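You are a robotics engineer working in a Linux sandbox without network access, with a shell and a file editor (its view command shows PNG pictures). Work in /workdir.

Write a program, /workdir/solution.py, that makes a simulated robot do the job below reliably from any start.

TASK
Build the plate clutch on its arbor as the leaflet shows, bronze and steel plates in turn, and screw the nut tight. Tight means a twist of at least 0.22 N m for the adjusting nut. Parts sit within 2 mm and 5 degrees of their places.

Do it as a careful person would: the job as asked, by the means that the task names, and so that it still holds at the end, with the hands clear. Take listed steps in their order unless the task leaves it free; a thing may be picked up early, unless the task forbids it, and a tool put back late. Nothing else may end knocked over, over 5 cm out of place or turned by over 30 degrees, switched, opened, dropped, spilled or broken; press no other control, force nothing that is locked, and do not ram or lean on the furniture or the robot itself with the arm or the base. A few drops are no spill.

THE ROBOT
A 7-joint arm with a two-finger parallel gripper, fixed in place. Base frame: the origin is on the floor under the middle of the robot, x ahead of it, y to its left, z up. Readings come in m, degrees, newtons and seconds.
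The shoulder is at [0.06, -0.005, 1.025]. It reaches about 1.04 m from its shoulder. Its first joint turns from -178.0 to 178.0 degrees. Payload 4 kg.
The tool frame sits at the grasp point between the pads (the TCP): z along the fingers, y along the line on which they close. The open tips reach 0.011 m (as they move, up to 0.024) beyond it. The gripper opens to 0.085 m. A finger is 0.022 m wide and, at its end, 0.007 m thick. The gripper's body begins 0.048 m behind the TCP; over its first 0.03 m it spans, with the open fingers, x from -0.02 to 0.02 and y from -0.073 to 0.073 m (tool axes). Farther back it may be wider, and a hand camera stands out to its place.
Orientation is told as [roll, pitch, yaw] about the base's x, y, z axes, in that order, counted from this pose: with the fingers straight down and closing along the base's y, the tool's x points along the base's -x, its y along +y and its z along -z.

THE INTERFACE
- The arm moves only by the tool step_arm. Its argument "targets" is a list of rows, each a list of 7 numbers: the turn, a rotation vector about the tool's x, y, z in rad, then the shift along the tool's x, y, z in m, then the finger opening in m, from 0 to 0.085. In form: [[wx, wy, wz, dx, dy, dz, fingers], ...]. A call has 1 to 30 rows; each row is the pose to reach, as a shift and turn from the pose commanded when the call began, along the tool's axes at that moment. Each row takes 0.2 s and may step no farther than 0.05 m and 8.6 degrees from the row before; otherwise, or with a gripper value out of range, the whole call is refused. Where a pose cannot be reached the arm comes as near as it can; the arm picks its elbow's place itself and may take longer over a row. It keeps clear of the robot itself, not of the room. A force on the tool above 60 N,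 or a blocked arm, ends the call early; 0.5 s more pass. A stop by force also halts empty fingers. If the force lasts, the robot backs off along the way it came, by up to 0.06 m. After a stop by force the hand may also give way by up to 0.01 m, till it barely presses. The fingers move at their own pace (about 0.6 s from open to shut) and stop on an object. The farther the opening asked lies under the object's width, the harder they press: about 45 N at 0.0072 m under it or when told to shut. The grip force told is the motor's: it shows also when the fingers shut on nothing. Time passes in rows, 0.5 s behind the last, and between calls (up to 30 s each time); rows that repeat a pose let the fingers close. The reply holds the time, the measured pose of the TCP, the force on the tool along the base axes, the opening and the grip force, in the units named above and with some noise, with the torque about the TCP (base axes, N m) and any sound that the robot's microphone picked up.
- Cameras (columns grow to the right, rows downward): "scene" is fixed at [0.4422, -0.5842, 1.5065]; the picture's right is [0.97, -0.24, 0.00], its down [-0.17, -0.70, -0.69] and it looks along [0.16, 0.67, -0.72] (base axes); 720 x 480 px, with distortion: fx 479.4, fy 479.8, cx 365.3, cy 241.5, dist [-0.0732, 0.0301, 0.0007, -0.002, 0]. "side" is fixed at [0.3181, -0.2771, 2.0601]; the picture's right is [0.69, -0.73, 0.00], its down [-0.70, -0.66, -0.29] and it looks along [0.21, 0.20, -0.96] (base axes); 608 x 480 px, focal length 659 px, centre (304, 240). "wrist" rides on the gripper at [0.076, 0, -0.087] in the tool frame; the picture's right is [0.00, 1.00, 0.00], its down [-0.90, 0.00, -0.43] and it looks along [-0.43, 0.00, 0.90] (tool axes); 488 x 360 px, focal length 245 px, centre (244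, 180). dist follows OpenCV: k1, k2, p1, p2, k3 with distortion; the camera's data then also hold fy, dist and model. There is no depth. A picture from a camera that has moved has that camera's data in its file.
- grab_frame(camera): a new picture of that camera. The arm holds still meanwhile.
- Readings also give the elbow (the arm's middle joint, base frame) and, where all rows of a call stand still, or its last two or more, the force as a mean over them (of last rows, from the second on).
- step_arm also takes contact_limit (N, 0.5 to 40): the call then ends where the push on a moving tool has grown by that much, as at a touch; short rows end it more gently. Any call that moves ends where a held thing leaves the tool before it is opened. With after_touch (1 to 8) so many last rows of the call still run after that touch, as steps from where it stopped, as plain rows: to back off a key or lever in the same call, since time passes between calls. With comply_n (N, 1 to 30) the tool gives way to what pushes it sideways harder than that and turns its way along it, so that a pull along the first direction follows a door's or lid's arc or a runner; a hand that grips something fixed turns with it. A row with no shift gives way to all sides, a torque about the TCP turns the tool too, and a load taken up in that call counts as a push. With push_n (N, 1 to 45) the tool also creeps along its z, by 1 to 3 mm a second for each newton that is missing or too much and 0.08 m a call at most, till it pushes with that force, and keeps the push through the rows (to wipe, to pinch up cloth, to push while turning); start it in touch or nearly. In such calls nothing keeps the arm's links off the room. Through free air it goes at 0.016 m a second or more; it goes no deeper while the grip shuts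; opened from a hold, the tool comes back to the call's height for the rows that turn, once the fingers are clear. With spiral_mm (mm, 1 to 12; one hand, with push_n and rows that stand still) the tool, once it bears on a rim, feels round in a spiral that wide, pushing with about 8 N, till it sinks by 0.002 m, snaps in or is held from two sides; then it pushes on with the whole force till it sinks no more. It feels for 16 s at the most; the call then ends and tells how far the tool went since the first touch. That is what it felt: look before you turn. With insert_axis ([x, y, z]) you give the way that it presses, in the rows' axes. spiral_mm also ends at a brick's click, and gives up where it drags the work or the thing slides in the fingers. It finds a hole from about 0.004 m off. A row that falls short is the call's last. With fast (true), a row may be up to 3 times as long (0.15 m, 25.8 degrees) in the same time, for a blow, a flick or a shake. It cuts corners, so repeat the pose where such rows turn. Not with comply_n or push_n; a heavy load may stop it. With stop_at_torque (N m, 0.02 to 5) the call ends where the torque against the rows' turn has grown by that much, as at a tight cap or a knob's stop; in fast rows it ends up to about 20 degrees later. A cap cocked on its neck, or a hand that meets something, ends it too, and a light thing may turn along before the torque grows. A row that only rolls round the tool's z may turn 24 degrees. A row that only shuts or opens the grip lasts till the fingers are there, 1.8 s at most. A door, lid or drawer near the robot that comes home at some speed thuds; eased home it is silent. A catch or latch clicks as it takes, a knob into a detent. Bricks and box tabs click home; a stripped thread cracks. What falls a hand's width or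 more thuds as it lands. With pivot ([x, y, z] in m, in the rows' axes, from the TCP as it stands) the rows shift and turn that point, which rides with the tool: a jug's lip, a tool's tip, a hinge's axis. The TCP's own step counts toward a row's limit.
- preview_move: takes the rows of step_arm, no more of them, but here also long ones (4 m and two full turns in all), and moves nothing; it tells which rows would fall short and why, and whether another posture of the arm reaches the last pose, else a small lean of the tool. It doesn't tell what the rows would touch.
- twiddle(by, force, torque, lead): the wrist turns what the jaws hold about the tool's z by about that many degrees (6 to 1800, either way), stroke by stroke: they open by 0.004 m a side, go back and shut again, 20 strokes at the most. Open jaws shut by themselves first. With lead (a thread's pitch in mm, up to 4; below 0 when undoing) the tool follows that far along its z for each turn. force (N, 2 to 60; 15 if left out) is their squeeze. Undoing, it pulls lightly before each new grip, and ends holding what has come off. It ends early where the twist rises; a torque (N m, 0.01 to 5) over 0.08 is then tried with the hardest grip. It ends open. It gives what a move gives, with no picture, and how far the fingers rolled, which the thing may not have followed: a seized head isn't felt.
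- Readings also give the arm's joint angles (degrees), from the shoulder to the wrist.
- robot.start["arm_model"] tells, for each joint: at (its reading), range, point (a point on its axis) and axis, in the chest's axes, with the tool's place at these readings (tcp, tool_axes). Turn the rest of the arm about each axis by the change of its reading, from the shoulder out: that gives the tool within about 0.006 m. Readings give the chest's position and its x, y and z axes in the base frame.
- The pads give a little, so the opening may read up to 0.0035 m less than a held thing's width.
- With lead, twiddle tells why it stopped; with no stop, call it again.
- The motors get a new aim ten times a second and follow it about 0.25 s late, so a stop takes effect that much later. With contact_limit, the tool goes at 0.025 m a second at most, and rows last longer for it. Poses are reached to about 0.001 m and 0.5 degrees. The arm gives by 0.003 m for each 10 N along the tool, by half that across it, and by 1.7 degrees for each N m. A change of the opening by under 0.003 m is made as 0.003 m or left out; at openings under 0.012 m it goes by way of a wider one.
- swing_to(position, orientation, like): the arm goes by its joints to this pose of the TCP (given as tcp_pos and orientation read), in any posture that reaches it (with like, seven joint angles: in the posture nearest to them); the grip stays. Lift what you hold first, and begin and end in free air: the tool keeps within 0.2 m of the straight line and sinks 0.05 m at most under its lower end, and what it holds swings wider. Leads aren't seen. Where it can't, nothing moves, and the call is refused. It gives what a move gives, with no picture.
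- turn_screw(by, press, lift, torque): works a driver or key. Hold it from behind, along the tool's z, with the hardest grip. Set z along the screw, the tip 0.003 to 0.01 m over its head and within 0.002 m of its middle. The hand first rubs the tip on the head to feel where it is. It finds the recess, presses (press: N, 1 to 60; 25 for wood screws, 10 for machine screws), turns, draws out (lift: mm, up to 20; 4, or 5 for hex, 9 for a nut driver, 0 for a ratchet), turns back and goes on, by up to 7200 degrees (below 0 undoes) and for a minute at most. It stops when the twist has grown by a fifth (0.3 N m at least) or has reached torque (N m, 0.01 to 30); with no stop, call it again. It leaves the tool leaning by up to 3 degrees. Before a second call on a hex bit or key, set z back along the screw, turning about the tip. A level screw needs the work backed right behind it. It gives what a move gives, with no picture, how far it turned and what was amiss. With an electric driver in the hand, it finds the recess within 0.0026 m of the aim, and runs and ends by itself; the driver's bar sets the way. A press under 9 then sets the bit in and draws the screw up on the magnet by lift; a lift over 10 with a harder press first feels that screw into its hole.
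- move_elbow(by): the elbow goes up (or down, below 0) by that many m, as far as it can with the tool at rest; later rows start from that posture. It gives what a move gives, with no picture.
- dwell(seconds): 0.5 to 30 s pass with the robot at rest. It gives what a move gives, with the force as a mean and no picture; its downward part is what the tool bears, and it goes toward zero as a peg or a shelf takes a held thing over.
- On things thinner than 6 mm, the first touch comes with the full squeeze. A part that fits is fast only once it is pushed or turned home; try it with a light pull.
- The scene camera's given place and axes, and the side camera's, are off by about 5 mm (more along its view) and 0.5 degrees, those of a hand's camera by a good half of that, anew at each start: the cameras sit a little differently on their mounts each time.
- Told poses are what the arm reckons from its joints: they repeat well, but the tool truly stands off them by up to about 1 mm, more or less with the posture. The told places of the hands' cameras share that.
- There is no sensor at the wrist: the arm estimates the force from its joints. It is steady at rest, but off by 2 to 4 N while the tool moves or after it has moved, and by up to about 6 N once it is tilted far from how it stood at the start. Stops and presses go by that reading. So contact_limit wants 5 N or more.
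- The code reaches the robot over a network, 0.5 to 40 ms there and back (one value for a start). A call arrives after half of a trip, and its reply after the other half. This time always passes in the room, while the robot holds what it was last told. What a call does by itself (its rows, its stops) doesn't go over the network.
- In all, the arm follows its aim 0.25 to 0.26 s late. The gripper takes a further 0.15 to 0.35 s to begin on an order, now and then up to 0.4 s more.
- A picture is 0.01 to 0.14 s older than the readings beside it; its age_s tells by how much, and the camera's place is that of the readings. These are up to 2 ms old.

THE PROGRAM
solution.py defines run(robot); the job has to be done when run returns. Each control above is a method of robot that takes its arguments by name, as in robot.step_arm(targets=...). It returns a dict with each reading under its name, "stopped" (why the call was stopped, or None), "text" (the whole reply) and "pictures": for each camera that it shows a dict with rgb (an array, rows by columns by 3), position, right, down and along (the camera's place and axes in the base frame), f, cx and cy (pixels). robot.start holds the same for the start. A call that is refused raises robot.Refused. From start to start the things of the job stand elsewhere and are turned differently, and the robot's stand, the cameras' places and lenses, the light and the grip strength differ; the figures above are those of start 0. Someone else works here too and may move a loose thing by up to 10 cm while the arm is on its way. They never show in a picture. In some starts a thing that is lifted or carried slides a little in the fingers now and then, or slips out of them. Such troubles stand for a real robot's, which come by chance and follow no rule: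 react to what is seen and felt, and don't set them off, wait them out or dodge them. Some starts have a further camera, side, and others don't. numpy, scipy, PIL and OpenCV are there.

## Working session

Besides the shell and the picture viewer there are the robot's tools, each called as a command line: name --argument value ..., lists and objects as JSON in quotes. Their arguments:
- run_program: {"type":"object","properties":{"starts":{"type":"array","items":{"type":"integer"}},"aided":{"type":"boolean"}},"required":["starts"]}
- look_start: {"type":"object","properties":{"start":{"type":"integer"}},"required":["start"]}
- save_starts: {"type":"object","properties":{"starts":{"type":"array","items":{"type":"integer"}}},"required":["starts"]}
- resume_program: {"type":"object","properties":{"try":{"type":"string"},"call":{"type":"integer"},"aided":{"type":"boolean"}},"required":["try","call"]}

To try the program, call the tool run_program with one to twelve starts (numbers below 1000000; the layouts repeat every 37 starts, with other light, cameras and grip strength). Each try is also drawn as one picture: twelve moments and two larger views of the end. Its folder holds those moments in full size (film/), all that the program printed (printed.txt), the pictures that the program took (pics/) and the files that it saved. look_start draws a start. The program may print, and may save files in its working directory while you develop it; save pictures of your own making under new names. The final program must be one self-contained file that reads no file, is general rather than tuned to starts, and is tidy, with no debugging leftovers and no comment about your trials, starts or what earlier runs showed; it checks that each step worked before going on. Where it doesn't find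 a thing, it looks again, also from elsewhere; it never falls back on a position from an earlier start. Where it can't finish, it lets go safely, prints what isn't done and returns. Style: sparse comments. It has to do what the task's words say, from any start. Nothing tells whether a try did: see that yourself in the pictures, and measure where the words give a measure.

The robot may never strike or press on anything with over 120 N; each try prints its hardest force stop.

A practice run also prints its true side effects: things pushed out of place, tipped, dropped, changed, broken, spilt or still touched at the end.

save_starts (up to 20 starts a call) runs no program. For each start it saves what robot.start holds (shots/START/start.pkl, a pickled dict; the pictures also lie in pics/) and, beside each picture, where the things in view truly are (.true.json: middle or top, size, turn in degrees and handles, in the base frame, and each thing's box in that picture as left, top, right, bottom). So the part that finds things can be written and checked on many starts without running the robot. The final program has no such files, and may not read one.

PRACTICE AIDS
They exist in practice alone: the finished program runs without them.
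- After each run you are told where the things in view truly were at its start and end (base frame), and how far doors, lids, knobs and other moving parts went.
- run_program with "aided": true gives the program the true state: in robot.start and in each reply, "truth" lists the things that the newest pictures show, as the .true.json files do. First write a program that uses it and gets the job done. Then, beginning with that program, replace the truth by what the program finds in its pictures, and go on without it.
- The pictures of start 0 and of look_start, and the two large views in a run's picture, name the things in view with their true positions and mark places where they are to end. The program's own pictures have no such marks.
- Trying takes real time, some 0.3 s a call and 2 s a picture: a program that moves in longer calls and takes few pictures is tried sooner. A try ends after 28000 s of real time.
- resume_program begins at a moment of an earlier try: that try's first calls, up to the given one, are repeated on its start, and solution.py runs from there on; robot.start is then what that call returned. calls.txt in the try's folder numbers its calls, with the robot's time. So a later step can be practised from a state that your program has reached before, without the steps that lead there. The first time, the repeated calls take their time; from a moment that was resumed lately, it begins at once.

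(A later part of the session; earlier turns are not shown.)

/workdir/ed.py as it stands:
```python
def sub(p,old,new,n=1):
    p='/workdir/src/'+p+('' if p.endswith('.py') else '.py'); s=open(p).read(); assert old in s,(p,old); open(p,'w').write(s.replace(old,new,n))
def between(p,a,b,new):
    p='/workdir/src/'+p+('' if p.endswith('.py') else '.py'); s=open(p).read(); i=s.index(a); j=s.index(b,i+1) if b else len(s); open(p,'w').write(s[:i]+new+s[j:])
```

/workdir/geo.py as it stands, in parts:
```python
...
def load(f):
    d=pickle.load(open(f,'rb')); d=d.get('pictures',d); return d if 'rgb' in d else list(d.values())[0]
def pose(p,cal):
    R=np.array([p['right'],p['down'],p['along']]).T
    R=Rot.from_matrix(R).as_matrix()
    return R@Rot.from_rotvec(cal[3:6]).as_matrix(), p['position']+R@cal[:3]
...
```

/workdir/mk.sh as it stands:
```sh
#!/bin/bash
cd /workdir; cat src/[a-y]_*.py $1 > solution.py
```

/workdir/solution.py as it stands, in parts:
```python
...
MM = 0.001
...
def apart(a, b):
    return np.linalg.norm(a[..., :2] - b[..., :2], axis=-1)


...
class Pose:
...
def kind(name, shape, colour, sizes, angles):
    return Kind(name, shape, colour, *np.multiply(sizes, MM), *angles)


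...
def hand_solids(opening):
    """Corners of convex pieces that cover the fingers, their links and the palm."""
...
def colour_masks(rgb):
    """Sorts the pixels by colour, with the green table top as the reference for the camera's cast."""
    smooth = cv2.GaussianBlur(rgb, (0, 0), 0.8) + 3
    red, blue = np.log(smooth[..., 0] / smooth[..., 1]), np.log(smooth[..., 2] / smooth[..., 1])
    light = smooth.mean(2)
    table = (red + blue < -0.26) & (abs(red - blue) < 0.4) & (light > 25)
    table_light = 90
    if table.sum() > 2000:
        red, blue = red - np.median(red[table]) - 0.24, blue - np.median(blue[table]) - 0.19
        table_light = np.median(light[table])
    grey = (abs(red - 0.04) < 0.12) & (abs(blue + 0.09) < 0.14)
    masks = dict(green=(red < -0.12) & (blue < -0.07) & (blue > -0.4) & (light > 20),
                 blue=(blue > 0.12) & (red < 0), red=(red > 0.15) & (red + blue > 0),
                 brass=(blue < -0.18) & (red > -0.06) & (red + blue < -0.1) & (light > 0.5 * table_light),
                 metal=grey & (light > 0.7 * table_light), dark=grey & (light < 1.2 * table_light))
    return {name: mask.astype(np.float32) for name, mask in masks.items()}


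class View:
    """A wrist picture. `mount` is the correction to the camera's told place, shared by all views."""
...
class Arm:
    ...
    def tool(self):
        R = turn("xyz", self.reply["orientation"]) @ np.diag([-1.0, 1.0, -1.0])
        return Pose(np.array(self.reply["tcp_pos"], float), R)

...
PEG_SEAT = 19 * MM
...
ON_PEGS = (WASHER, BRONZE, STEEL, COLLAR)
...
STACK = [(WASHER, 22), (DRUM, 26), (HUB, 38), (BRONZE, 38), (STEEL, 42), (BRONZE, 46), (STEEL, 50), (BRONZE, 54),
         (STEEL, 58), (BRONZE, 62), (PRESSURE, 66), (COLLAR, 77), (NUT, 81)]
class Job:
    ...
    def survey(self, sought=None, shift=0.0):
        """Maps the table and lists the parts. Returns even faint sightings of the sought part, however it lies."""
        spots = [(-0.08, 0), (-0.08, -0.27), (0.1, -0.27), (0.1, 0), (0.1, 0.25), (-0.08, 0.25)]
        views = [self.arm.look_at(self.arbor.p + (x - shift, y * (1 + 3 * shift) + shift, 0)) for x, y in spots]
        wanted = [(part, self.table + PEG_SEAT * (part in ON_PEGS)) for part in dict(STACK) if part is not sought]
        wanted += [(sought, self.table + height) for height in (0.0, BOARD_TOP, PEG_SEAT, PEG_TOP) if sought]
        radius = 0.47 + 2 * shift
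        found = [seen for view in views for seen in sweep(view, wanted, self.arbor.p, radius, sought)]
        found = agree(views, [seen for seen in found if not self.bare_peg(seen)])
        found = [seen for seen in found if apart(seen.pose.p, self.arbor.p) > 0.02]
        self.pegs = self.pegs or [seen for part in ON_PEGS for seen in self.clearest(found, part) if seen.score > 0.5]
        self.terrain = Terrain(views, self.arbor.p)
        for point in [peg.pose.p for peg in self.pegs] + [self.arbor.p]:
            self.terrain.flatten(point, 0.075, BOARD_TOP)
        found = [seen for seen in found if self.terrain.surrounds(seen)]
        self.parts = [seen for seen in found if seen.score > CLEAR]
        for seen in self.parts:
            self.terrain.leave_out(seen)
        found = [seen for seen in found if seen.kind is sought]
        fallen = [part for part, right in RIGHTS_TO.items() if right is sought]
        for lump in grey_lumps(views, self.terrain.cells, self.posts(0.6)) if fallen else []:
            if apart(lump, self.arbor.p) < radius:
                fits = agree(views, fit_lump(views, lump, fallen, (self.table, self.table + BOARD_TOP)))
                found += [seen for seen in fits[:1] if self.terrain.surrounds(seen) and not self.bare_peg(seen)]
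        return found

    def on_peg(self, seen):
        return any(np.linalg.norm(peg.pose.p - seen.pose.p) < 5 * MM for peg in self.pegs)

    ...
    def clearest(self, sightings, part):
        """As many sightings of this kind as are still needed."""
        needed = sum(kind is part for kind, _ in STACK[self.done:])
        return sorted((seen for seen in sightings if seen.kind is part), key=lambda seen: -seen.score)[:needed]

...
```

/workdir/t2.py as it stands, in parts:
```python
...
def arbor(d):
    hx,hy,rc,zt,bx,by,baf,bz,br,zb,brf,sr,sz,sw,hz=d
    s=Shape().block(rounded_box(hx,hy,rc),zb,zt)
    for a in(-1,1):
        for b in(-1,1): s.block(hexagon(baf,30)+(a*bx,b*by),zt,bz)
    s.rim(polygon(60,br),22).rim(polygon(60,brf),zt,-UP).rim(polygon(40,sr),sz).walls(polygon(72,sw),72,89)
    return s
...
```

```bash
cd /workdir; python3 - <<'E'
import pickle,numpy as np
O=pickle.load(open('t34.pkl','rb'))
for o in sorted([o for o in O if o[4]<.62],key=lambda o:(o[2],o[4])): print(o[0],o[1],o[2],'%.2f %.2f'%o[3:5],o[5].round(),o[6].round())
for k in ('thrust collar','drum','pressure plate'):
    a=sorted([o for o in O if o[2]==k],key=lambda o:-o[5].mean()/o[6].mean())[:5]
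    for o in a: print('BRIGHT',o[0],o[1],o[2],'%.2f %.2f'%o[3:5],o[5].round(),o[6].round())
E
```

```text
041_start59 7 adjusting nut 0.87 0.41 [255. 247. 223.] [ 93. 106.  82.]
041_start59 21 bronze plate 0.88 0.13 [255. 251. 174.] [ 90. 103.  79.]
034_start42 21 bronze plate 0.81 0.24 [255. 255. 218.] [ 99. 124.  98.]
025_start21 10 bronze plate 0.74 0.37 [255. 255. 221.] [102. 125. 105.]
041_start59 10 bronze plate 0.81 0.38 [255. 246. 162.] [ 96. 108.  84.]
025_start21 21 bronze plate 0.81 0.39 [245. 244. 213.] [ 92. 114.  95.]
020_start0 30 bronze plate 0.89 0.50 [255. 253. 200.] [100. 124.  98.]
059_start1000 13 drum 0.50 0.46 [68. 61. 53.] [ 85. 100.  77.]
021_start1 13 drum 0.47 0.47 [77. 65. 53.] [ 96. 107.  80.]
051_start69 13 drum 0.47 0.50 [56. 53. 52.] [76. 96. 83.]
051_start75 13 drum 0.53 0.53 [76. 74. 68.] [100. 127. 103.]
034_start38 13 drum 0.57 0.53 [63. 62. 57.] [ 82. 107.  86.]
021_start2 13 drum 0.47 0.54 [95. 90. 86.] [101. 127. 106.]
047_start67 41 steel plate 0.90 0.00 [255. 255. 255.] [ 91. 109.  85.]
047_start67 60 steel plate 0.91 0.00 [255. 255. 255.] [ 90. 108.  83.]
047_start67 8 steel plate 0.90 0.21 [255. 255. 254.] [ 87. 105.  81.]
021_start1 8 steel plate 0.88 0.25 [255. 247. 225.] [ 96. 108.  80.]
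034_start37 8 steel plate 0.88 0.27 [254. 254. 249.] [101. 121.  91.]
047_start67 25 steel plate 0.91 0.38 [235. 237. 238.] [79. 95. 74.]
021_start1 8 steel plate 0.88 0.42 [255. 242. 216.] [ 96. 108.  80.]
020_start0 8 steel plate 0.88 0.51 [236. 239. 240.] [ 87. 107.  84.]
020_start0 21 steel plate 0.88 0.58 [245. 247. 249.] [ 90. 111.  87.]
034_start37 8 steel plate 0.89 0.62 [255. 254. 244.] [101. 121.  91.]
034_start33 11 washer 0.92 0.00 [254. 254. 232.] [ 88. 106.  84.]
041_start59 11 washer 0.92 0.00 [254. 254. 182.] [87. 99. 76.]
047_start71 13 washer 0.91 0.16 [255. 255. 247.] [ 87. 112. 101.]
025_start21 11 washer 0.88 0.20 [251. 253. 239.] [ 93. 116.  96.]
054_start85 11 washer 0.93 0.24 [254. 254. 166.] [ 91. 110.  91.]
051_start73 11 washer 0.93 0.33 [255. 254. 164.] [ 92. 112.  90.]
020_start0 11 washer 0.92 0.38 [247. 249. 212.] [ 93. 116.  91.]
047_start67 11 washer 0.91 0.48 [254. 255. 204.] [ 95. 116.  89.]
044_start45 11 washer 0.91 0.50 [255. 255. 211.] [ 80. 104.  84.]
034_start34 12 washer 0.89 0.50 [255. 253. 135.] [113. 136. 108.]
034_start42 11 washer 0.88 0.51 [250. 250. 199.] [ 91. 113.  89.]
034_start34 11 washer 0.89 0.57 [255. 255. 196.] [105. 126. 101.]
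025_start15 11 washer 0.91 0.58 [240. 247. 206.] [ 89. 119. 107.]
041_start56 11 washer 0.87 0.58 [255. 255. 200.] [ 92. 118.  96.]
BRIGHT 052_start76 18 thrust collar 0.62 1.00 [96. 92. 84.] [ 83. 106.  85.]
BRIGHT 041_start48 68 thrust collar 0.73 1.00 [68. 65. 64.] [69. 87. 74.]
BRIGHT 052_start76 27 thrust collar 0.61 1.00 [83. 80. 72.] [ 84. 106.  85.]
BRIGHT 051_start80 147 thrust collar 0.55 1.00 [73. 67. 59.] [76. 93. 72.]
BRIGHT 051_start75 98 thrust collar 0.56 1.00 [91. 88. 80.] [ 96. 121.  97.]
BRIGHT 044_start45 9 drum 0.69 0.88 [103. 100.  92.] [77. 99. 80.]
BRIGHT 021_start11 14 drum 0.65 0.96 [97. 95. 95.] [74. 95. 84.]
BRIGHT 044_start45 13 drum 0.74 0.92 [97. 93. 86.] [77. 99. 80.]
BRIGHT 041_start55 13 drum 0.72 0.92 [98. 94. 86.] [ 82. 103.  84.]
BRIGHT 044_start60 14 drum 0.64 0.64 [113. 108. 105.] [ 97. 120. 101.]
BRIGHT 044_start60 39 pressure plate 0.83 0.66 [182. 150. 143.] [ 87. 108.  91.]
BRIGHT 047_start71 46 pressure plate 0.85 0.81 [184. 151. 150.] [ 87. 112.  99.]
BRIGHT 021_start11 27 pressure plate 0.69 1.00 [157. 124. 120.] [74. 95. 83.]
BRIGHT 054_start91 43 pressure plate 0.85 0.79 [185. 161. 158.] [ 90. 122. 106.]
BRIGHT 030_start26 13 pressure plate 0.81 1.00 [164. 125. 113.] [77. 98. 79.]
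```

```bash
cd /workdir; cat > e6.py <<'E'
exec(open('ed.py').read())
sub('c_view','''                 metal=grey & (light > 0.7 * table_light), dark=grey & (light < 1.2 * table_light))
''','''                 metal=grey & (light > 0.7 * table_light), dark=grey & (light < 1.2 * table_light))
    glare = smooth[..., :2].min(2) > 240
    masks["brass"] |= glare
    masks["metal"] |= glare & (smooth[..., 2] > 210)
''')
sub('g_job','''        self.pegs = self.pegs or [seen for part in ON_PEGS for seen in self.clearest(found, part) if seen.score > 0.5]
''','''        self.note_pegs(found)
''')
sub('g_job','''    def on_peg(self, seen):
''','''    def note_pegs(self, sightings):
        """Adds the pegs that are not known yet, from the parts seen level at a peg's height."""
        for part in ON_PEGS:
            missing = sum(kind is part for kind, _ in STACK) - sum(peg.kind is part for peg in self.pegs)
            self.pegs += [seen for seen in self.clearest(sightings, part)
                          if seen.score > 0.5 and seen.pose.tilt < 1 and not self.on_peg(seen)
                          and abs(seen.pose.p[2] - self.table - PEG_SEAT) < MM][:missing]

    def on_peg(self, seen):
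''')
E
python3 e6.py; ./mk.sh
cat > t35.py <<'E'
import sys,pickle,glob,os,importlib.util
import numpy as np
from multiprocessing import Pool
def load(f):
    s=importlib.util.spec_from_file_location(f[:-3].replace('/','_'),f); m=importlib.util.module_from_spec(s); sys.modules[s.name]=m; s.loader.exec_module(m); return m
M=load(sys.argv[1])
from scipy.spatial.transform import Rotation
TN={'clutch washer':M.WASHER,'clutch drum':M.DRUM,'clutch hub':M.HUB,'bronze clutch plate':M.BRONZE,'steel clutch plate':M.STEEL,'pressure plate':M.PRESSURE,'thrust collar':M.COLLAR,'adjusting nut':M.NUT}
def one(r):
    d=pickle.load(open(f'runs/{r}/log.pkl','rb'))
    n=[k for name,k in d['calls'] if name=='survey']
    if not n or n[0]<12: return None
    P=d['pics'][n[0]-6:n[0]]
    def mk(p):
        st=p['state']; tool=M.Pose(np.array(st['tcp_pos']),Rotation.from_euler('xyz',st['orientation'],degrees=True).as_matrix()@np.diag([-1.,1,-1]))
        return M.View(p['pictures']['wrist'],d['mount'],[tool(s) for s in M.hand_solids(st['opening'])])
    V=iter([mk(p) for p in P])
    class A: look_at=lambda s,*a: next(V)
    j=M.Job.__new__(M.Job); j.arm=A(); j.arbor=M.Pose(*d['arbor']); j.table=j.arbor.p[2]; j.parts=[]; j.pegs=[]; j.done=0
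    j.survey()
    T=[t for p in P for t in p['truth'] or [] if t['name'] in TN]
    if not T: return None
    good=[(s.kind.name,round(float(s.score),2)) for s in j.parts if any(TN[t['name']] is s.kind and M.apart(np.array(t['centre']),s.pose.p)<.005 for t in T)]
    bad=[(s.kind.name,round(float(s.score),2),s.pose.p.round(2).tolist()) for s in j.parts if not any(TN[t['name']] is s.kind and M.apart(np.array(t['centre']),s.pose.p)<.005 for t in T)]
    return r,good,bad,len(j.pegs)
if __name__=='__main__':
    seen={}
    for f in sorted(glob.glob('runs/*/log.pkl')):
        r=f.split('/')[1]
        if os.path.getsize(f)>15e6 and r[:3] not in ('052','053','055','056','057'): seen[r.split('start')[1]]=r
    with Pool(2) as P: O=[o for o in P.map(one,list(seen.values()),1) if o]
    pickle.dump(O,open(sys.argv[2],'wb'))
    print(len(O))
    for r,g,b,n in O:
        lo=min(g,key=lambda x:x[1])
        if len(g)!=13 or b or n!=9 or lo[1]<.56: print(r,len(g),n,lo,b)
E
cp solution.py v/cand3.py; time OMP_NUM_THREADS=1 python3 t35.py v/cand3.py new.pkl; python3 t33.py | grep -E "agree|score"
```

```text
94
030_start27 13 9 ('drum', 0.54) []
034_start32 13 9 ('drum', 0.55) []
4 score 0.80 support 0.80 1.00 brass 1.00 [254.73 252.31 171.95] green share 0.33 [-0.32  1.45  0.  ]
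5 score 0.78 support 0.78 1.00 brass 1.00 [254.72 254.7  250.58] green share 0.34 [-0.28  0.53  0.  ]
10 score 0.73 support 0.73 1.00 brass 1.00 [254.72 254.57 183.65] green share 0.33 [-0.23  1.65  0.  ]
11 score 0.79 support 0.79 1.00 brass 1.00 [254.82 254.84 249.49] green share 0.34 [-0.07  0.34  0.  ]
14 score 0.73 support 0.73 1.00 brass 1.00 [254.84 254.82 179.43] green share 0.47 [0.99 0.27 0.  ]
18 score 0.74 support 0.74 1.00 brass 1.00 [243.67 210.76 102.81] green share 0.26 [-0.83  1.32  0.  ]
19 score 0.66 support 0.66 1.00 brass 1.00 [189.5  157.84  73.18] green share 0.22 [-1.06  0.29  0.  ]
22 score 0.74 support 0.74 1.00 brass 1.00 [254.63 253.46 144.68] green share 0.38 [ 0.29 -0.22  0.  ]
25 score 0.66 support 0.66 1.00 brass 1.00 [254.8  254.75 254.71] green share 0.51 [0.2  1.12 0.  ]
26 score 0.68 support 0.68 1.00 brass 1.00 [162.86 134.21  61.45] green share 0.19 [-0.84  1.86  0.  ]
27 score 0.60 support 0.60 1.00 brass 1.00 [161.61 131.78  59.7 ] green share 0.14 [-2.05  0.55  0.  ]
28 score 0.82 support 0.82 1.00 brass 1.00 [254.8  254.79 244.57] green share 0.37 [-0.02  0.11  0.  ]
29 score 0.71 support 0.71 0.90 brass 1.00 [175.26 145.25  68.22] green share 0.21 [-0.85  0.76  0.  ]
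  agree [(np.float64(0.79), [0.488, 0.331, 0.759], np.False_)]
  agree [(np.float64(0.77), [0.488, 0.33, 0.759], np.False_)]
  agree [(np.float64(0.73), [0.489, 0.33, 0.759], np.False_)]
  agree [(np.float64(0.74), [0.488, 0.33, 0.759], np.False_), (np.float64(0.42), [0.667, -0.143, 0.759], np.False_)]
real	3m13.784s
user	6m18.297s
sys	0m4.691s
```

```bash
cd /workdir; sed -e 's/^    j.survey()$/    R=[]; s0=M.Terrain.surrounds\n    def sur(t,s):\n        o=s0(t,s)\n        if not o: R.append((round(float(s.score),2),s.kind.name,(s.pose.p-j.arbor.p).round(2).tolist(),round(s.pose.tilt)))\n        return o\n    M.Terrain.surrounds=sur; j.survey()\n    k=int(r.split("start")[1])%8; V=iter([mk(p) for p in P]); j.survey(list(TN.values())[k]); M.Terrain.surrounds=s0\n    return r,sorted(R,reverse=True)[:2]/' t35.py | sed -e '/^    for r,g,b,n in O:/,$d' > t36.py; cat >> t36.py <<'E'
    for o in sorted([o for o in O if o[1]],key=lambda o:-o[1][0][0])[:15]: print(o)
E
time OMP_NUM_THREADS=1 python3 t36.py v/cand3.py rej.pkl
```

```text
Still running in the background as job /tmp/bash_jobs.1000/71d829a178cb (pid 13817).
```

```bash
cat /tmp/bash_jobs.1000/71d829a178cb/stdout /tmp/bash_jobs.1000/71d829a178cb/stderr
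```

```text
94
('054_start92', [(0.7, 'steel plate', [0.28, 0.15, 0.01], 57), (0.39, 'adjusting nut', [0.24, -0.03, 0.0], 0)])
('054_start86', [(0.62, 'thrust collar', [0.19, 0.28, 0.02], 57), (0.55, 'thrust collar', [0.23, -0.03, 0.0], 0)])
('030_start26', [(0.59, 'adjusting nut', [0.25, -0.17, 0.0], 0), (0.58, 'adjusting nut', [0.25, -0.17, 0.0], 0)])
('044_start60', [(0.59, 'adjusting nut', [0.23, -0.19, 0.0], 0), (0.59, 'adjusting nut', [0.23, -0.19, 0.0], 0)])
('047_start71', [(0.59, 'adjusting nut', [0.25, -0.18, 0.01], 0), (0.51, 'adjusting nut', [0.26, -0.18, 0.0], 0)])
('054_start91', [(0.59, 'adjusting nut', [0.25, -0.19, 0.0], 0), (0.59, 'adjusting nut', [0.25, -0.19, 0.0], 0)])
('020_start4', [(0.58, 'adjusting nut', [0.21, -0.02, 0.0], 0), (0.56, 'adjusting nut', [0.21, -0.02, 0.0], 0)])
('025_start17', [(0.58, 'adjusting nut', [0.25, -0.19, 0.0], 0), (0.58, 'adjusting nut', [0.25, -0.19, 0.0], 0)])
('044_start47', [(0.58, 'adjusting nut', [0.24, -0.2, 0.0], 0), (0.58, 'adjusting nut', [0.24, -0.2, 0.0], 0)])
('041_start51', [(0.58, 'adjusting nut', [0.23, -0.17, 0.0], 0), (0.57, 'adjusting nut', [0.22, -0.18, 0.0], 0)])
('020_start12', [(0.56, 'adjusting nut', [0.22, -0.03, 0.0], 0), (0.55, 'adjusting nut', [0.22, -0.03, 0.0], 0)])
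('021_start6', [(0.56, 'thrust collar', [0.16, -0.01, 0.03], 41), (0.35, 'hub', [0.16, -0.01, 0.0], 0)])
('030_start25', [(0.55, 'thrust collar', [0.28, -0.06, 0.02], 0), (0.54, 'thrust collar', [0.28, -0.06, 0.02], 0)])
('034_start34', [(0.55, 'adjusting nut', [0.26, -0.18, 0.0], 0), (0.53, 'adjusting nut', [0.26, -0.18, 0.0], 0)])
('034_start41', [(0.54, 'adjusting nut', [0.21, -0.02, 0.0], 0), (0.54, 'adjusting nut', [0.21, -0.02, 0.0], 0)])

real	11m16.528s
user	22m14.177s
sys	0m1.831s
```

```bash
cd /workdir; ./mk.sh; cp solution.py v/final3.py; md5sum solution.py v/cand3.py; python3 -c "import solution"; awk 'length>120' solution.py | wc -l
```

```text
ca6067670e867667bf6d66e4457b0e28  solution.py
ca6067670e867667bf6d66e4457b0e28  v/cand3.py
0
```

run_program --starts '[1015,1023,1024,1025,1026,1027,1028,1029,1030,1031,1032,1033]'

```text
start 1015: the program ran to its end; ended at 792 s after 536 calls; force stops 0; side effects: none; picture: runs/072_start1015/film.png
truly, at the start (base frame, m): clutch washer middle [0.488, 0.33, 0.761], turned -90.0 degrees; clutch drum middle [0.518, -0.057, 0.762], turned -72.0 degrees; clutch hub middle [0.495, 0.046, 0.756], turned -115.0 degrees; bronze clutch plate middle [0.58, 0.35, 0.761], turned -90.0 degrees; steel clutch plate middle [0.58, -0.14, 0.761], turned -73.0 degrees; bronze clutch plate middle [0.58, 0.258, 0.761], turned -68.0 degrees; steel clutch plate middle [0.58, -0.225, 0.761], turned -39.0 degrees; bronze clutch plate middle [0.672, 0.35, 0.761], turned -46.0 degrees; steel clutch plate middle [0.67, -0.14, 0.761], turned -5.0 degrees; bronze clutch plate middle [0.672, 0.258, 0.761], turned -24.0 degrees; pressure plate middle [0.768, -0.221, 0.745], turned 176.0 degrees; thrust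 collar middle [0.67, -0.225, 0.761], turned -90.0 degrees; adjusting nut middle [0.604, -0.276, 0.747], turned 40.0 degrees
truly, at the end (base frame, m): clutch washer middle [0.625, 0.06, 0.764], turned -88.0 degrees; clutch drum middle [0.625, 0.06, 0.788], turned -87.0 degrees; clutch hub middle [0.625, 0.06, 0.794], turned -88.0 degrees; bronze clutch plate middle [0.625, 0.06, 0.788], turned -88.0 degrees; steel clutch plate middle [0.625, 0.06, 0.784], turned -87.0 degrees; bronze clutch plate middle [0.625, 0.06, 0.78], turned -87.0 degrees; steel clutch plate middle [0.625, 0.06, 0.792], turned 32.0 degrees; bronze clutch plate middle [0.625, 0.06, 0.804], turned -86.0 degrees; steel clutch plate middle [0.625, 0.06, 0.8], turned -28.0 degrees; bronze clutch plate middle [0.625, 0.059, 0.796], turned -88.0 degrees; pressure plate middle [0.625, 0.06, 0.811], turned -31.0 degrees; thrust collar middle [0.625, 0.06, 0.818], turned -91.0 degrees; adjusting nut middle [0.625, 0.06, 0.828], turned -170.0 degrees; clutch leaflet middle [0.905, 0.146, 0.873], turned -75.0 degrees
steel plate: it slipped out of the fingers
The clutch is built and its nut is tight.

start 1023: the program ran to its end; ended at 728 s after 501 calls; force stops 0; side effects: none; picture: runs/072_start1023/film.png
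truly, at the start (base frame, m): clutch washer middle [0.538, 0.23, 0.761], turned -90.0 degrees; clutch drum middle [0.76, -0.072, 0.762], turned 53.0 degrees; clutch hub middle [0.639, 0.031, 0.756], turned 171.0 degrees; bronze clutch plate middle [0.63, 0.25, 0.761], turned -90.0 degrees; steel clutch plate middle [0.63, -0.24, 0.761], turned -73.0 degrees; bronze clutch plate middle [0.63, 0.158, 0.761], turned -68.0 degrees; steel clutch plate middle [0.63, -0.325, 0.761], turned -39.0 degrees; bronze clutch plate middle [0.722, 0.25, 0.761], turned -46.0 degrees; steel clutch plate middle [0.72, -0.24, 0.761], turned -5.0 degrees; bronze clutch plate middle [0.722, 0.158, 0.761], turned -24.0 degrees; pressure plate middle [0.714, -0.426, 0.745], turned -116.0 degrees; thrust collar middle [0.72, -0.325, 0.761], turned -90.0 degrees; adjusting nut middle [0.488, -0.17, 0.747], turned -13.0 degrees
truly, at the end (base frame, m): clutch washer middle [0.675, -0.04, 0.764], turned -90.0 degrees; clutch drum middle [0.675, -0.04, 0.788], turned -1.0 degrees; clutch hub middle [0.675, -0.04, 0.794], turned -151.0 degrees; bronze clutch plate middle [0.676, -0.04, 0.788], turned -91.0 degrees; steel clutch plate middle [0.675, -0.04, 0.784], turned -91.0 degrees; bronze clutch plate middle [0.675, -0.04, 0.78], turned -91.0 degrees; steel clutch plate middle [0.675, -0.04, 0.792], turned -32.0 degrees; bronze clutch plate middle [0.675, -0.04, 0.803], turned -91.0 degrees; steel clutch plate middle [0.675, -0.04, 0.8], turned -31.0 degrees; bronze clutch plate middle [0.676, -0.04, 0.796], turned -1.0 degrees; pressure plate middle [0.675, -0.04, 0.811], turned -151.0 degrees; thrust collar middle [0.675, -0.041, 0.818], turned -90.0 degrees; adjusting nut middle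 [0.675, -0.04, 0.828], turned -134.0 degrees; clutch leaflet middle [0.939, -0.116, 0.873], turned -91.0 degrees
The clutch is built and its nut is tight.

start 1024: the program ran to its end; ended at 735 s after 543 calls; force stops 0; side effects: none; picture: runs/072_start1024/film.png
truly, at the start (base frame, m): clutch washer middle [0.538, 0.13, 0.761], turned -90.0 degrees; clutch drum middle [0.539, -0.357, 0.762], turned -66.0 degrees; clutch hub middle [0.534, -0.06, 0.756], turned 9.0 degrees; bronze clutch plate middle [0.63, 0.15, 0.761], turned -90.0 degrees; steel clutch plate middle [0.63, -0.34, 0.761], turned -73.0 degrees; bronze clutch plate middle [0.63, 0.058, 0.761], turned -68.0 degrees; steel clutch plate middle [0.63, -0.425, 0.761], turned -39.0 degrees; bronze clutch plate middle [0.722, 0.15, 0.761], turned -46.0 degrees; steel clutch plate middle [0.72, -0.34, 0.761], turned -5.0 degrees; bronze clutch plate middle [0.722, 0.058, 0.761], turned -24.0 degrees; pressure plate middle [0.738, -0.196, 0.745], turned 164.0 degrees; thrust collar middle [0.72, -0.425, 0.761], turned -90.0 degrees; adjusting nut middle [0.637, -0.209, 0.747], turned 30.0 degrees
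truly, at the end (base frame, m): clutch washer middle [0.675, -0.14, 0.764], turned -90.0 degrees; clutch drum middle [0.675, -0.14, 0.788], turned -90.0 degrees; clutch hub middle [0.675, -0.14, 0.794], turned 30.0 degrees; bronze clutch plate middle [0.675, -0.139, 0.788], turned -90.0 degrees; steel clutch plate middle [0.675, -0.14, 0.784], turned -91.0 degrees; bronze clutch plate middle [0.675, -0.14, 0.78], turned -90.0 degrees; steel clutch plate middle [0.675, -0.14, 0.792], turned -31.0 degrees; bronze clutch plate middle [0.675, -0.14, 0.804], turned -90.0 degrees; steel clutch plate middle [0.675, -0.14, 0.8], turned 29.0 degrees; bronze clutch plate middle [0.675, -0.14, 0.796], turned 0.0 degrees; pressure plate middle [0.675, -0.14, 0.811], turned -151.0 degrees; thrust collar middle [0.675, -0.14, 0.818], turned -76.0 degrees; adjusting nut middle [0.675, -0.14, 0.828], turned -151.0 degrees; clutch leaflet middle [0.974, -0.069, 0.873], turned -76.0 degrees
The clutch is built and its nut is tight.

start 1025: the program ran to its end; ended at 699 s after 492 calls; force stops 0; side effects: none; picture: runs/072_start1025/film.png
truly, at the start (base frame, m): clutch washer middle [0.488, 0.23, 0.761], turned -90.0 degrees; clutch drum middle [0.709, -0.014, 0.762], turned 38.0 degrees; clutch hub middle [0.724, -0.145, 0.756], turned -141.0 degrees; bronze clutch plate middle [0.58, 0.25, 0.761], turned -90.0 degrees; steel clutch plate middle [0.58, -0.24, 0.761], turned -73.0 degrees; bronze clutch plate middle [0.58, 0.158, 0.761], turned -68.0 degrees; steel clutch plate middle [0.58, -0.325, 0.761], turned -39.0 degrees; bronze clutch plate middle [0.672, 0.25, 0.761], turned -46.0 degrees; steel clutch plate middle [0.67, -0.24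, 0.761], turned -5.0 degrees; bronze clutch plate middle [0.672, 0.158, 0.761], turned -24.0 degrees; pressure plate middle [0.584, 0.067, 0.745], turned 111.0 degrees; thrust collar middle [0.67, -0.325, 0.761], turned -90.0 degrees; adjusting nut middle [0.738, -0.274, 0.747], turned -21.0 degrees
truly, at the end (base frame, m): clutch washer middle [0.625, -0.04, 0.764], turned -90.0 degrees; clutch drum middle [0.625, -0.04, 0.788], turned 90.0 degrees; clutch hub middle [0.625, -0.04, 0.794], turned -89.0 degrees; bronze clutch plate middle [0.626, -0.041, 0.788], turned -90.0 degrees; steel clutch plate middle [0.625, -0.04, 0.784], turned -90.0 degrees; bronze clutch plate middle [0.625, -0.041, 0.78], turned -90.0 degrees; steel clutch plate middle [0.625, -0.04, 0.792], turned -30.0 degrees; bronze clutch plate middle [0.625, -0.04, 0.804], turned -90.0 degrees; steel clutch plate middle [0.625, -0.04, 0.8], turned -29.0 degrees; bronze clutch plate middle [0.625, -0.04, 0.796], turned -1.0 degrees; pressure plate middle [0.625, -0.04, 0.811], turned 89.0 degrees; thrust collar middle [0.625, -0.04, 0.818], turned -90.0 degrees; adjusting nut middle [0.625, -0.04, 0.828], turned -117.0 degrees; clutch leaflet middle [0.917, -0.084, 0.873], turned -83.0 degrees
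The clutch is built and its nut is tight.

start 1026: the program ran to its end; ended at 848 s after 572 calls; force stops 0; side effects: none; picture: runs/072_start1026/film.png
truly, at the start (base frame, m): clutch washer middle [0.538, 0.33, 0.761], turned -90.0 degrees; clutch drum middle [0.787, 0.072, 0.762], turned -72.0 degrees; clutch hub middle [0.804, 0.178, 0.756], turned -104.0 degrees; bronze clutch plate middle [0.63, 0.35, 0.761], turned -90.0 degrees; steel clutch plate middle [0.63, -0.14, 0.761], turned -73.0 degrees; bronze clutch plate middle [0.63, 0.258, 0.761], turned -68.0 degrees; steel clutch plate middle [0.63, -0.225, 0.761], turned -39.0 degrees; bronze clutch plate middle [0.722, 0.35, 0.761], turned -46.0 degrees; steel clutch plate middle [0.72, -0.14, 0.761], turned -5.0 degrees; bronze clutch plate middle [0.722, 0.258, 0.761], turned -24.0 degrees; pressure plate middle [0.598, 0.041, 0.745], turned -61.0 degrees; thrust collar middle [0.72, -0.225, 0.761], turned -90.0 degrees; adjusting nut middle [0.532, -0.195, 0.747], turned -43.0 degrees
truly, at the end (base frame, m): clutch washer middle [0.675, 0.06, 0.764], turned -91.0 degrees; clutch drum middle [0.675, 0.06, 0.788], turned 0.0 degrees; clutch hub middle [0.675, 0.06, 0.794], turned -90.0 degrees; bronze clutch plate middle [0.675, 0.06, 0.788], turned -90.0 degrees; steel clutch plate middle [0.675, 0.06, 0.784], turned -90.0 degrees; bronze clutch plate middle [0.676, 0.06, 0.78], turned -90.0 degrees; steel clutch plate middle [0.675, 0.06, 0.792], turned -32.0 degrees; bronze clutch plate middle [0.675, 0.059, 0.804], turned -90.0 degrees; steel clutch plate middle [0.675, 0.06, 0.8], turned 29.0 degrees; bronze clutch plate middle [0.675, 0.06, 0.796],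 turned 0.0 degrees; pressure plate middle [0.676, 0.06, 0.811], turned -91.0 degrees; thrust collar middle [0.675, 0.06, 0.818], turned -90.0 degrees; adjusting nut middle [0.675, 0.06, 0.828], turned -170.0 degrees; clutch leaflet middle [0.96, -0.015, 0.873], turned -89.0 degrees
steel plate: it slipped out of the fingers
The clutch is built and its nut is tight.

start 1027: the program ran to its end; ended at 711 s after 493 calls; force stops 0; side effects: none; picture: runs/072_start1027/film.png
truly, at the start (base frame, m): clutch washer middle [0.538, 0.33, 0.761], turned -90.0 degrees; clutch drum middle [0.568, 0.019, 0.762], turned 57.0 degrees; clutch hub middle [0.531, 0.389, 0.756], turned -151.0 degrees; bronze clutch plate middle [0.63, 0.35, 0.761], turned -90.0 degrees; steel clutch plate middle [0.63, -0.14, 0.761], turned -73.0 degrees; bronze clutch plate middle [0.63, 0.258, 0.761], turned -68.0 degrees; steel clutch plate middle [0.63, -0.225, 0.761], turned -39.0 degrees; bronze clutch plate middle [0.722, 0.35, 0.761], turned -46.0 degrees; steel clutch plate middle [0.72, -0.14, 0.761], turned -5.0 degrees; bronze clutch plate middle [0.722, 0.258, 0.761], turned -24.0 degrees; pressure plate middle [0.51, -0.135, 0.745], turned 153.0 degrees; thrust collar middle [0.72, -0.225, 0.761], turned -90.0 degrees; adjusting nut middle [0.743, -0.029, 0.747], turned 133.0 degrees
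truly, at the end (base frame, m): clutch washer middle [0.675, 0.06, 0.764], turned -90.0 degrees; clutch drum middle [0.675, 0.06, 0.788], turned 90.0 degrees; clutch hub middle [0.675, 0.06, 0.794], turned -150.0 degrees; bronze clutch plate middle [0.675, 0.061, 0.788], turned -90.0 degrees; steel clutch plate middle [0.675, 0.06, 0.784], turned -90.0 degrees; bronze clutch plate middle [0.675, 0.06, 0.78], turned -90.0 degrees; steel clutch plate middle [0.676, 0.06, 0.792], turned -30.0 degrees; bronze clutch plate middle [0.675, 0.061, 0.804], turned -90.0 degrees; steel clutch plate middle [0.676, 0.06, 0.8], turned -31.0 degrees; bronze clutch plate middle [0.675, 0.059, 0.796], turned 0.0 degrees; pressure plate middle [0.676, 0.06, 0.811], turned 150.0 degrees; thrust collar middle [0.675, 0.059, 0.818], turned -90.0 degrees; adjusting nut middle [0.675, 0.06, 0.828], turned 14.0 degrees; clutch leaflet middle [0.969, 0.111, 0.873], turned -91.0 degrees
drum: the fingers missed it
The clutch is built and its nut is tight.

start 1028: the program ran to its end; ended at 766 s after 506 calls; force stops 0; side effects: none; picture: runs/072_start1028/film.png
truly, at the start (base frame, m): clutch washer middle [0.588, 0.33, 0.761], turned -90.0 degrees; clutch drum middle [0.616, 0.047, 0.762], turned 32.0 degrees; clutch hub middle [0.62, 0.174, 0.756], turned 143.0 degrees; bronze clutch plate middle [0.68, 0.35, 0.761], turned -90.0 degrees; steel clutch plate middle [0.68, -0.14, 0.761], turned -73.0 degrees; bronze clutch plate middle [0.68, 0.258, 0.761], turned -68.0 degrees; steel clutch plate middle [0.68, -0.225, 0.761], turned -39.0 degrees; bronze clutch plate middle [0.772, 0.35, 0.761], turned -46.0 degrees; steel clutch plate middle [0.77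, -0.14, 0.761], turned -5.0 degrees; bronze clutch plate middle [0.772, 0.258, 0.761], turned -24.0 degrees; pressure plate middle [0.764, -0.018, 0.745], turned 121.0 degrees; thrust collar middle [0.77, -0.225, 0.761], turned -90.0 degrees; adjusting nut middle [0.701, -0.303, 0.747], turned -124.0 degrees
truly, at the end (base frame, m): clutch washer middle [0.725, 0.06, 0.764], turned -91.0 degrees; clutch drum middle [0.725, 0.06, 0.788], turned 89.0 degrees; clutch hub middle [0.725, 0.06, 0.794], turned 150.0 degrees; bronze clutch plate middle [0.725, 0.06, 0.788], turned -91.0 degrees; steel clutch plate middle [0.725, 0.06, 0.784], turned -90.0 degrees; bronze clutch plate middle [0.726, 0.06, 0.78], turned -91.0 degrees; steel clutch plate middle [0.725, 0.06, 0.792], turned -30.0 degrees; bronze clutch plate middle [0.725, 0.06, 0.804], turned -90.0 degrees; steel clutch plate middle [0.725, 0.06, 0.8], turned -30.0 degrees; bronze clutch plate middle [0.725, 0.061, 0.796], turned -1.0 degrees; pressure plate middle [0.725, 0.06, 0.811], turned -151.0 degrees; thrust collar middle [0.725, 0.06, 0.818], turned -91.0 degrees; adjusting nut middle [0.725, 0.06, 0.828], turned 51.0 degrees; clutch leaflet middle [1.034, 0.098, 0.873], turned -94.0 degrees
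drum: the fingers met something on the way down
The clutch is built and its nut is tight.

start 1029: the program ran to its end; ended at 689 s after 498 calls; force stops 0; side effects: none; picture: runs/072_start1029/film.png
truly, at the start (base frame, m): clutch washer middle [0.488, 0.28, 0.761], turned -90.0 degrees; clutch drum middle [0.476, -0.101, 0.762], turned -10.0 degrees; clutch hub middle [0.548, -0.124, 0.756], turned 150.0 degrees; bronze clutch plate middle [0.58, 0.3, 0.761], turned -90.0 degrees; steel clutch plate middle [0.58, -0.19, 0.761], turned -73.0 degrees; bronze clutch plate middle [0.58, 0.208, 0.761], turned -68.0 degrees; steel clutch plate middle [0.58, -0.275, 0.761], turned -39.0 degrees; bronze clutch plate middle [0.672, 0.3, 0.761], turned -46.0 degrees; steel clutch plate middle [0.67, -0.19, 0.761], turned -5.0 degrees; bronze clutch plate middle [0.672, 0.208, 0.761], turned -24.0 degrees; pressure plate middle [0.479, -0.288, 0.745], turned 18.0 degrees; thrust collar middle [0.67, -0.275, 0.761], turned -90.0 degrees; adjusting nut middle [0.478, -0.22, 0.747], turned -108.0 degrees
truly, at the end (base frame, m): clutch washer middle [0.625, 0.01, 0.764], turned -90.0 degrees; clutch drum middle [0.625, 0.01, 0.788], turned 0.0 degrees; clutch hub middle [0.625, 0.01, 0.794], turned 148.0 degrees; bronze clutch plate middle [0.626, 0.01, 0.788], turned -90.0 degrees; steel clutch plate middle [0.625, 0.01, 0.784], turned -91.0 degrees; bronze clutch plate middle [0.625, 0.009, 0.78], turned -90.0 degrees; steel clutch plate middle [0.625, 0.01, 0.792], turned -31.0 degrees; bronze clutch plate middle [0.625, 0.011, 0.804], turned -90.0 degrees; steel clutch plate middle [0.625, 0.01, 0.8], turned -31.0 degrees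; bronze clutch plate middle [0.625, 0.009, 0.796], turned -1.0 degrees; pressure plate middle [0.625, 0.01, 0.811], turned -93.0 degrees; thrust collar middle [0.625, 0.01, 0.818], turned -90.0 degrees; adjusting nut middle [0.625, 0.01, 0.828], turned 129.0 degrees; clutch leaflet middle [0.933, 0.056, 0.873], turned -80.0 degrees
The clutch is built and its nut is tight.

start 1030: the program ran to its end; ended at 833 s after 568 calls; force stops 0; side effects: none; picture: runs/072_start1030/film.png
truly, at the start (base frame, m): clutch washer middle [0.488, 0.13, 0.761], turned -90.0 degrees; clutch drum middle [0.526, -0.057, 0.762], turned 14.0 degrees; clutch hub middle [0.608, -0.212, 0.756], turned 145.0 degrees; bronze clutch plate middle [0.58, 0.15, 0.761], turned -90.0 degrees; steel clutch plate middle [0.58, -0.34, 0.761], turned -73.0 degrees; bronze clutch plate middle [0.58, 0.058, 0.761], turned -68.0 degrees; steel clutch plate middle [0.58, -0.425, 0.761], turned -39.0 degrees; bronze clutch plate middle [0.672, 0.15, 0.761], turned -46.0 degrees; steel clutch plate middle [0.67, -0.34, 0.761], turned -5.0 degrees; bronze clutch plate middle [0.672, 0.058, 0.761], turned -24.0 degrees; pressure plate middle [0.759, -0.207, 0.745], turned -123.0 degrees; thrust collar middle [0.67, -0.425, 0.761], turned -90.0 degrees; adjusting nut middle [0.715, -0.282, 0.747], turned 92.0 degrees
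truly, at the end (base frame, m): clutch washer middle [0.625, -0.14, 0.764], turned -90.0 degrees; clutch drum middle [0.625, -0.14, 0.788], turned -1.0 degrees; clutch hub middle [0.625, -0.14, 0.794], turned 90.0 degrees; bronze clutch plate middle [0.625, -0.141, 0.788], turned -91.0 degrees; steel clutch plate middle [0.625, -0.141, 0.784], turned -90.0 degrees; bronze clutch plate middle [0.625, -0.141, 0.78], turned -91.0 degrees; steel clutch plate middle [0.625, -0.14, 0.792], turned -31.0 degrees; bronze clutch plate middle [0.626, -0.14, 0.804], turned -91.0 degrees; steel clutch plate middle [0.625, -0.14, 0.8], turned -31.0 degrees; bronze clutch plate middle [0.625, -0.141, 0.796], turned -1.0 degrees; pressure plate middle [0.625, -0.14, 0.811], turned -150.0 degrees; thrust collar middle [0.625, -0.14, 0.818], turned -90.0 degrees; adjusting nut middle [0.625, -0.14, 0.828], turned -119.0 degrees; clutch leaflet middle [0.92, -0.075, 0.873], turned -88.0 degrees
adjusting nut: it slipped out of the fingers
The clutch is built and its nut is tight.

start 1031: the program ran to its end; ended at 711 s after 508 calls; force stops 0; side effects: none; picture: runs/072_start1031/film.png
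truly, at the start (base frame, m): clutch washer middle [0.438, 0.23, 0.761], turned -90.0 degrees; clutch drum middle [0.463, -0.028, 0.762], turned -100.0 degrees; clutch hub middle [0.693, -0.11, 0.756], turned 137.0 degrees; bronze clutch plate middle [0.53, 0.25, 0.761], turned -90.0 degrees; steel clutch plate middle [0.53, -0.24, 0.761], turned -73.0 degrees; bronze clutch plate middle [0.53, 0.158, 0.761], turned -68.0 degrees; steel clutch plate middle [0.53, -0.325, 0.761], turned -39.0 degrees; bronze clutch plate middle [0.622, 0.25, 0.761], turned -46.0 degrees; steel clutch plate middle [0.62, -0.24, 0.761], turned -5.0 degrees; bronze clutch plate middle [0.622, 0.158, 0.761], turned -24.0 degrees; pressure plate middle [0.548, -0.434, 0.745], turned 61.0 degrees; thrust collar middle [0.62, -0.325, 0.761], turned -90.0 degrees; adjusting nut middle [0.485, -0.142, 0.747], turned -113.0 degrees
truly, at the end (base frame, m): clutch washer middle [0.575, -0.04, 0.764], turned -90.0 degrees; clutch drum middle [0.575, -0.04, 0.788], turned -90.0 degrees; clutch hub middle [0.575, -0.04, 0.794], turned -150.0 degrees; bronze clutch plate middle [0.575, -0.04, 0.788], turned -90.0 degrees; steel clutch plate middle [0.575, -0.04, 0.784], turned -90.0 degrees; bronze clutch plate middle [0.575, -0.04, 0.78], turned -90.0 degrees; steel clutch plate middle [0.576, -0.04, 0.792], turned -30.0 degrees; bronze clutch plate middle [0.576, -0.04, 0.804], turned -90.0 degrees; steel clutch plate middle [0.576, -0.04, 0.8], turned -30.0 degrees; bronze clutch plate middle [0.576, -0.04, 0.796], turned -1.0 degrees; pressure plate middle [0.576, -0.04, 0.811], turned 151.0 degrees; thrust collar middle [0.575, -0.041, 0.818], turned -91.0 degrees; adjusting nut middle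 [0.575, -0.04, 0.828], turned 121.0 degrees; clutch leaflet middle [0.864, -0.096, 0.873], turned -87.0 degrees
The clutch is built and its nut is tight.

start 1032: the program ran to its end; ended at 821 s after 584 calls; force stops 0; side effects: none; picture: runs/072_start1032/film.png
truly, at the start (base frame, m): clutch washer middle [0.588, 0.18, 0.761], turned -90.0 degrees; clutch drum middle [0.644, 0.003, 0.762], turned 36.0 degrees; clutch hub middle [0.593, 0.085, 0.756], turned 124.0 degrees; bronze clutch plate middle [0.68, 0.2, 0.761], turned -90.0 degrees; steel clutch plate middle [0.68, -0.29, 0.761], turned -73.0 degrees; bronze clutch plate middle [0.68, 0.108, 0.761], turned -68.0 degrees; steel clutch plate middle [0.68, -0.375, 0.761], turned -39.0 degrees; bronze clutch plate middle [0.772, 0.2, 0.761], turned -46.0 degrees; steel clutch plate middle [0.77, -0.29, 0.761], turned -5.0 degrees; bronze clutch plate middle [0.772, 0.108, 0.761], turned -24.0 degrees; pressure plate middle [0.598, -0.112, 0.745], turned -119.0 degrees; thrust collar middle [0.77, -0.375, 0.761], turned -90.0 degrees; adjusting nut middle [0.664, -0.221, 0.747], turned -164.0 degrees
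truly, at the end (base frame, m): clutch washer middle [0.725, -0.09, 0.764], turned -91.0 degrees; clutch drum middle [0.725, -0.09, 0.788], turned -1.0 degrees; clutch hub middle [0.725, -0.09, 0.794], turned 149.0 degrees; bronze clutch plate middle [0.726, -0.091, 0.788], turned -91.0 degrees; steel clutch plate middle [0.725, -0.09, 0.784], turned -91.0 degrees; bronze clutch plate middle [0.726, -0.091, 0.78], turned -91.0 degrees; steel clutch plate middle [0.725, -0.09, 0.792], turned -31.0 degrees; bronze clutch plate middle [0.725, -0.09, 0.803], turned -91.0 degrees; steel clutch plate middle [0.725, -0.09, 0.8], turned 29.0 degrees; bronze clutch plate middle [0.725, -0.09, 0.796], turned -91.0 degrees; pressure plate middle [0.725, -0.091, 0.811], turned -151.0 degrees; thrust collar middle [0.725, -0.091, 0.818], turned -77.0 degrees; adjusting nut middle [0.725, -0.09, 0.828], turned 64.0 degrees; clutch leaflet middle [0.946, -0.001, 0.873], turned -86.0 degrees
The clutch is built and its nut is tight.

start 1033: the program ran to its end; ended at 661 s after 457 calls; force stops 0; side effects: none; picture: runs/072_start1033/film.png
truly, at the start (base frame, m): clutch washer middle [0.488, 0.23, 0.761], turned -90.0 degrees; clutch drum middle [0.723, -0.026, 0.762], turned 95.0 degrees; clutch hub middle [0.71, 0.082, 0.756], turned 7.0 degrees; bronze clutch plate middle [0.58, 0.25, 0.761], turned -90.0 degrees; steel clutch plate middle [0.58, -0.24, 0.761], turned -73.0 degrees; bronze clutch plate middle [0.58, 0.158, 0.761], turned -68.0 degrees; steel clutch plate middle [0.58, -0.325, 0.761], turned -39.0 degrees; bronze clutch plate middle [0.672, 0.25, 0.761], turned -46.0 degrees; steel clutch plate middle [0.67, -0.24, 0.761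], turned -5.0 degrees; bronze clutch plate middle [0.672, 0.158, 0.761], turned -24.0 degrees; pressure plate middle [0.611, -0.13, 0.745], turned -138.0 degrees; thrust collar middle [0.67, -0.325, 0.761], turned -90.0 degrees; adjusting nut middle [0.522, -0.164, 0.747], turned -134.0 degrees; clutch leaflet middle [0.921, -0.087, 0.873], turned -81.0 degrees
truly, at the end (base frame, m): clutch washer middle [0.625, -0.04, 0.764], turned -90.0 degrees; clutch drum middle [0.625, -0.04, 0.788], turned 180.0 degrees; clutch hub middle [0.625, -0.04, 0.794], turned -30.0 degrees; bronze clutch plate middle [0.626, -0.04, 0.788], turned -91.0 degrees; steel clutch plate middle [0.625, -0.04, 0.784], turned -91.0 degrees; bronze clutch plate middle [0.626, -0.04, 0.78], turned -90.0 degrees; steel clutch plate middle [0.626, -0.04, 0.792], turned -31.0 degrees; bronze clutch plate middle [0.625, -0.04, 0.803], turned -90.0 degrees; steel clutch plate middle [0.625, -0.04, 0.8], turned -32.0 degrees; bronze clutch plate middle [0.626, -0.041, 0.796], turned -1.0 degrees; pressure plate middle [0.625, -0.04, 0.811], turned 151.0 degrees; thrust collar middle [0.625, -0.041, 0.818], turned -91.0 degrees; adjusting nut middle [0.625, -0.04, 0.828], turned 90.0 degrees; clutch leaflet middle [0.921, -0.087, 0.873], turned -81.0 degrees
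The clutch is built and its nut is tight.
```

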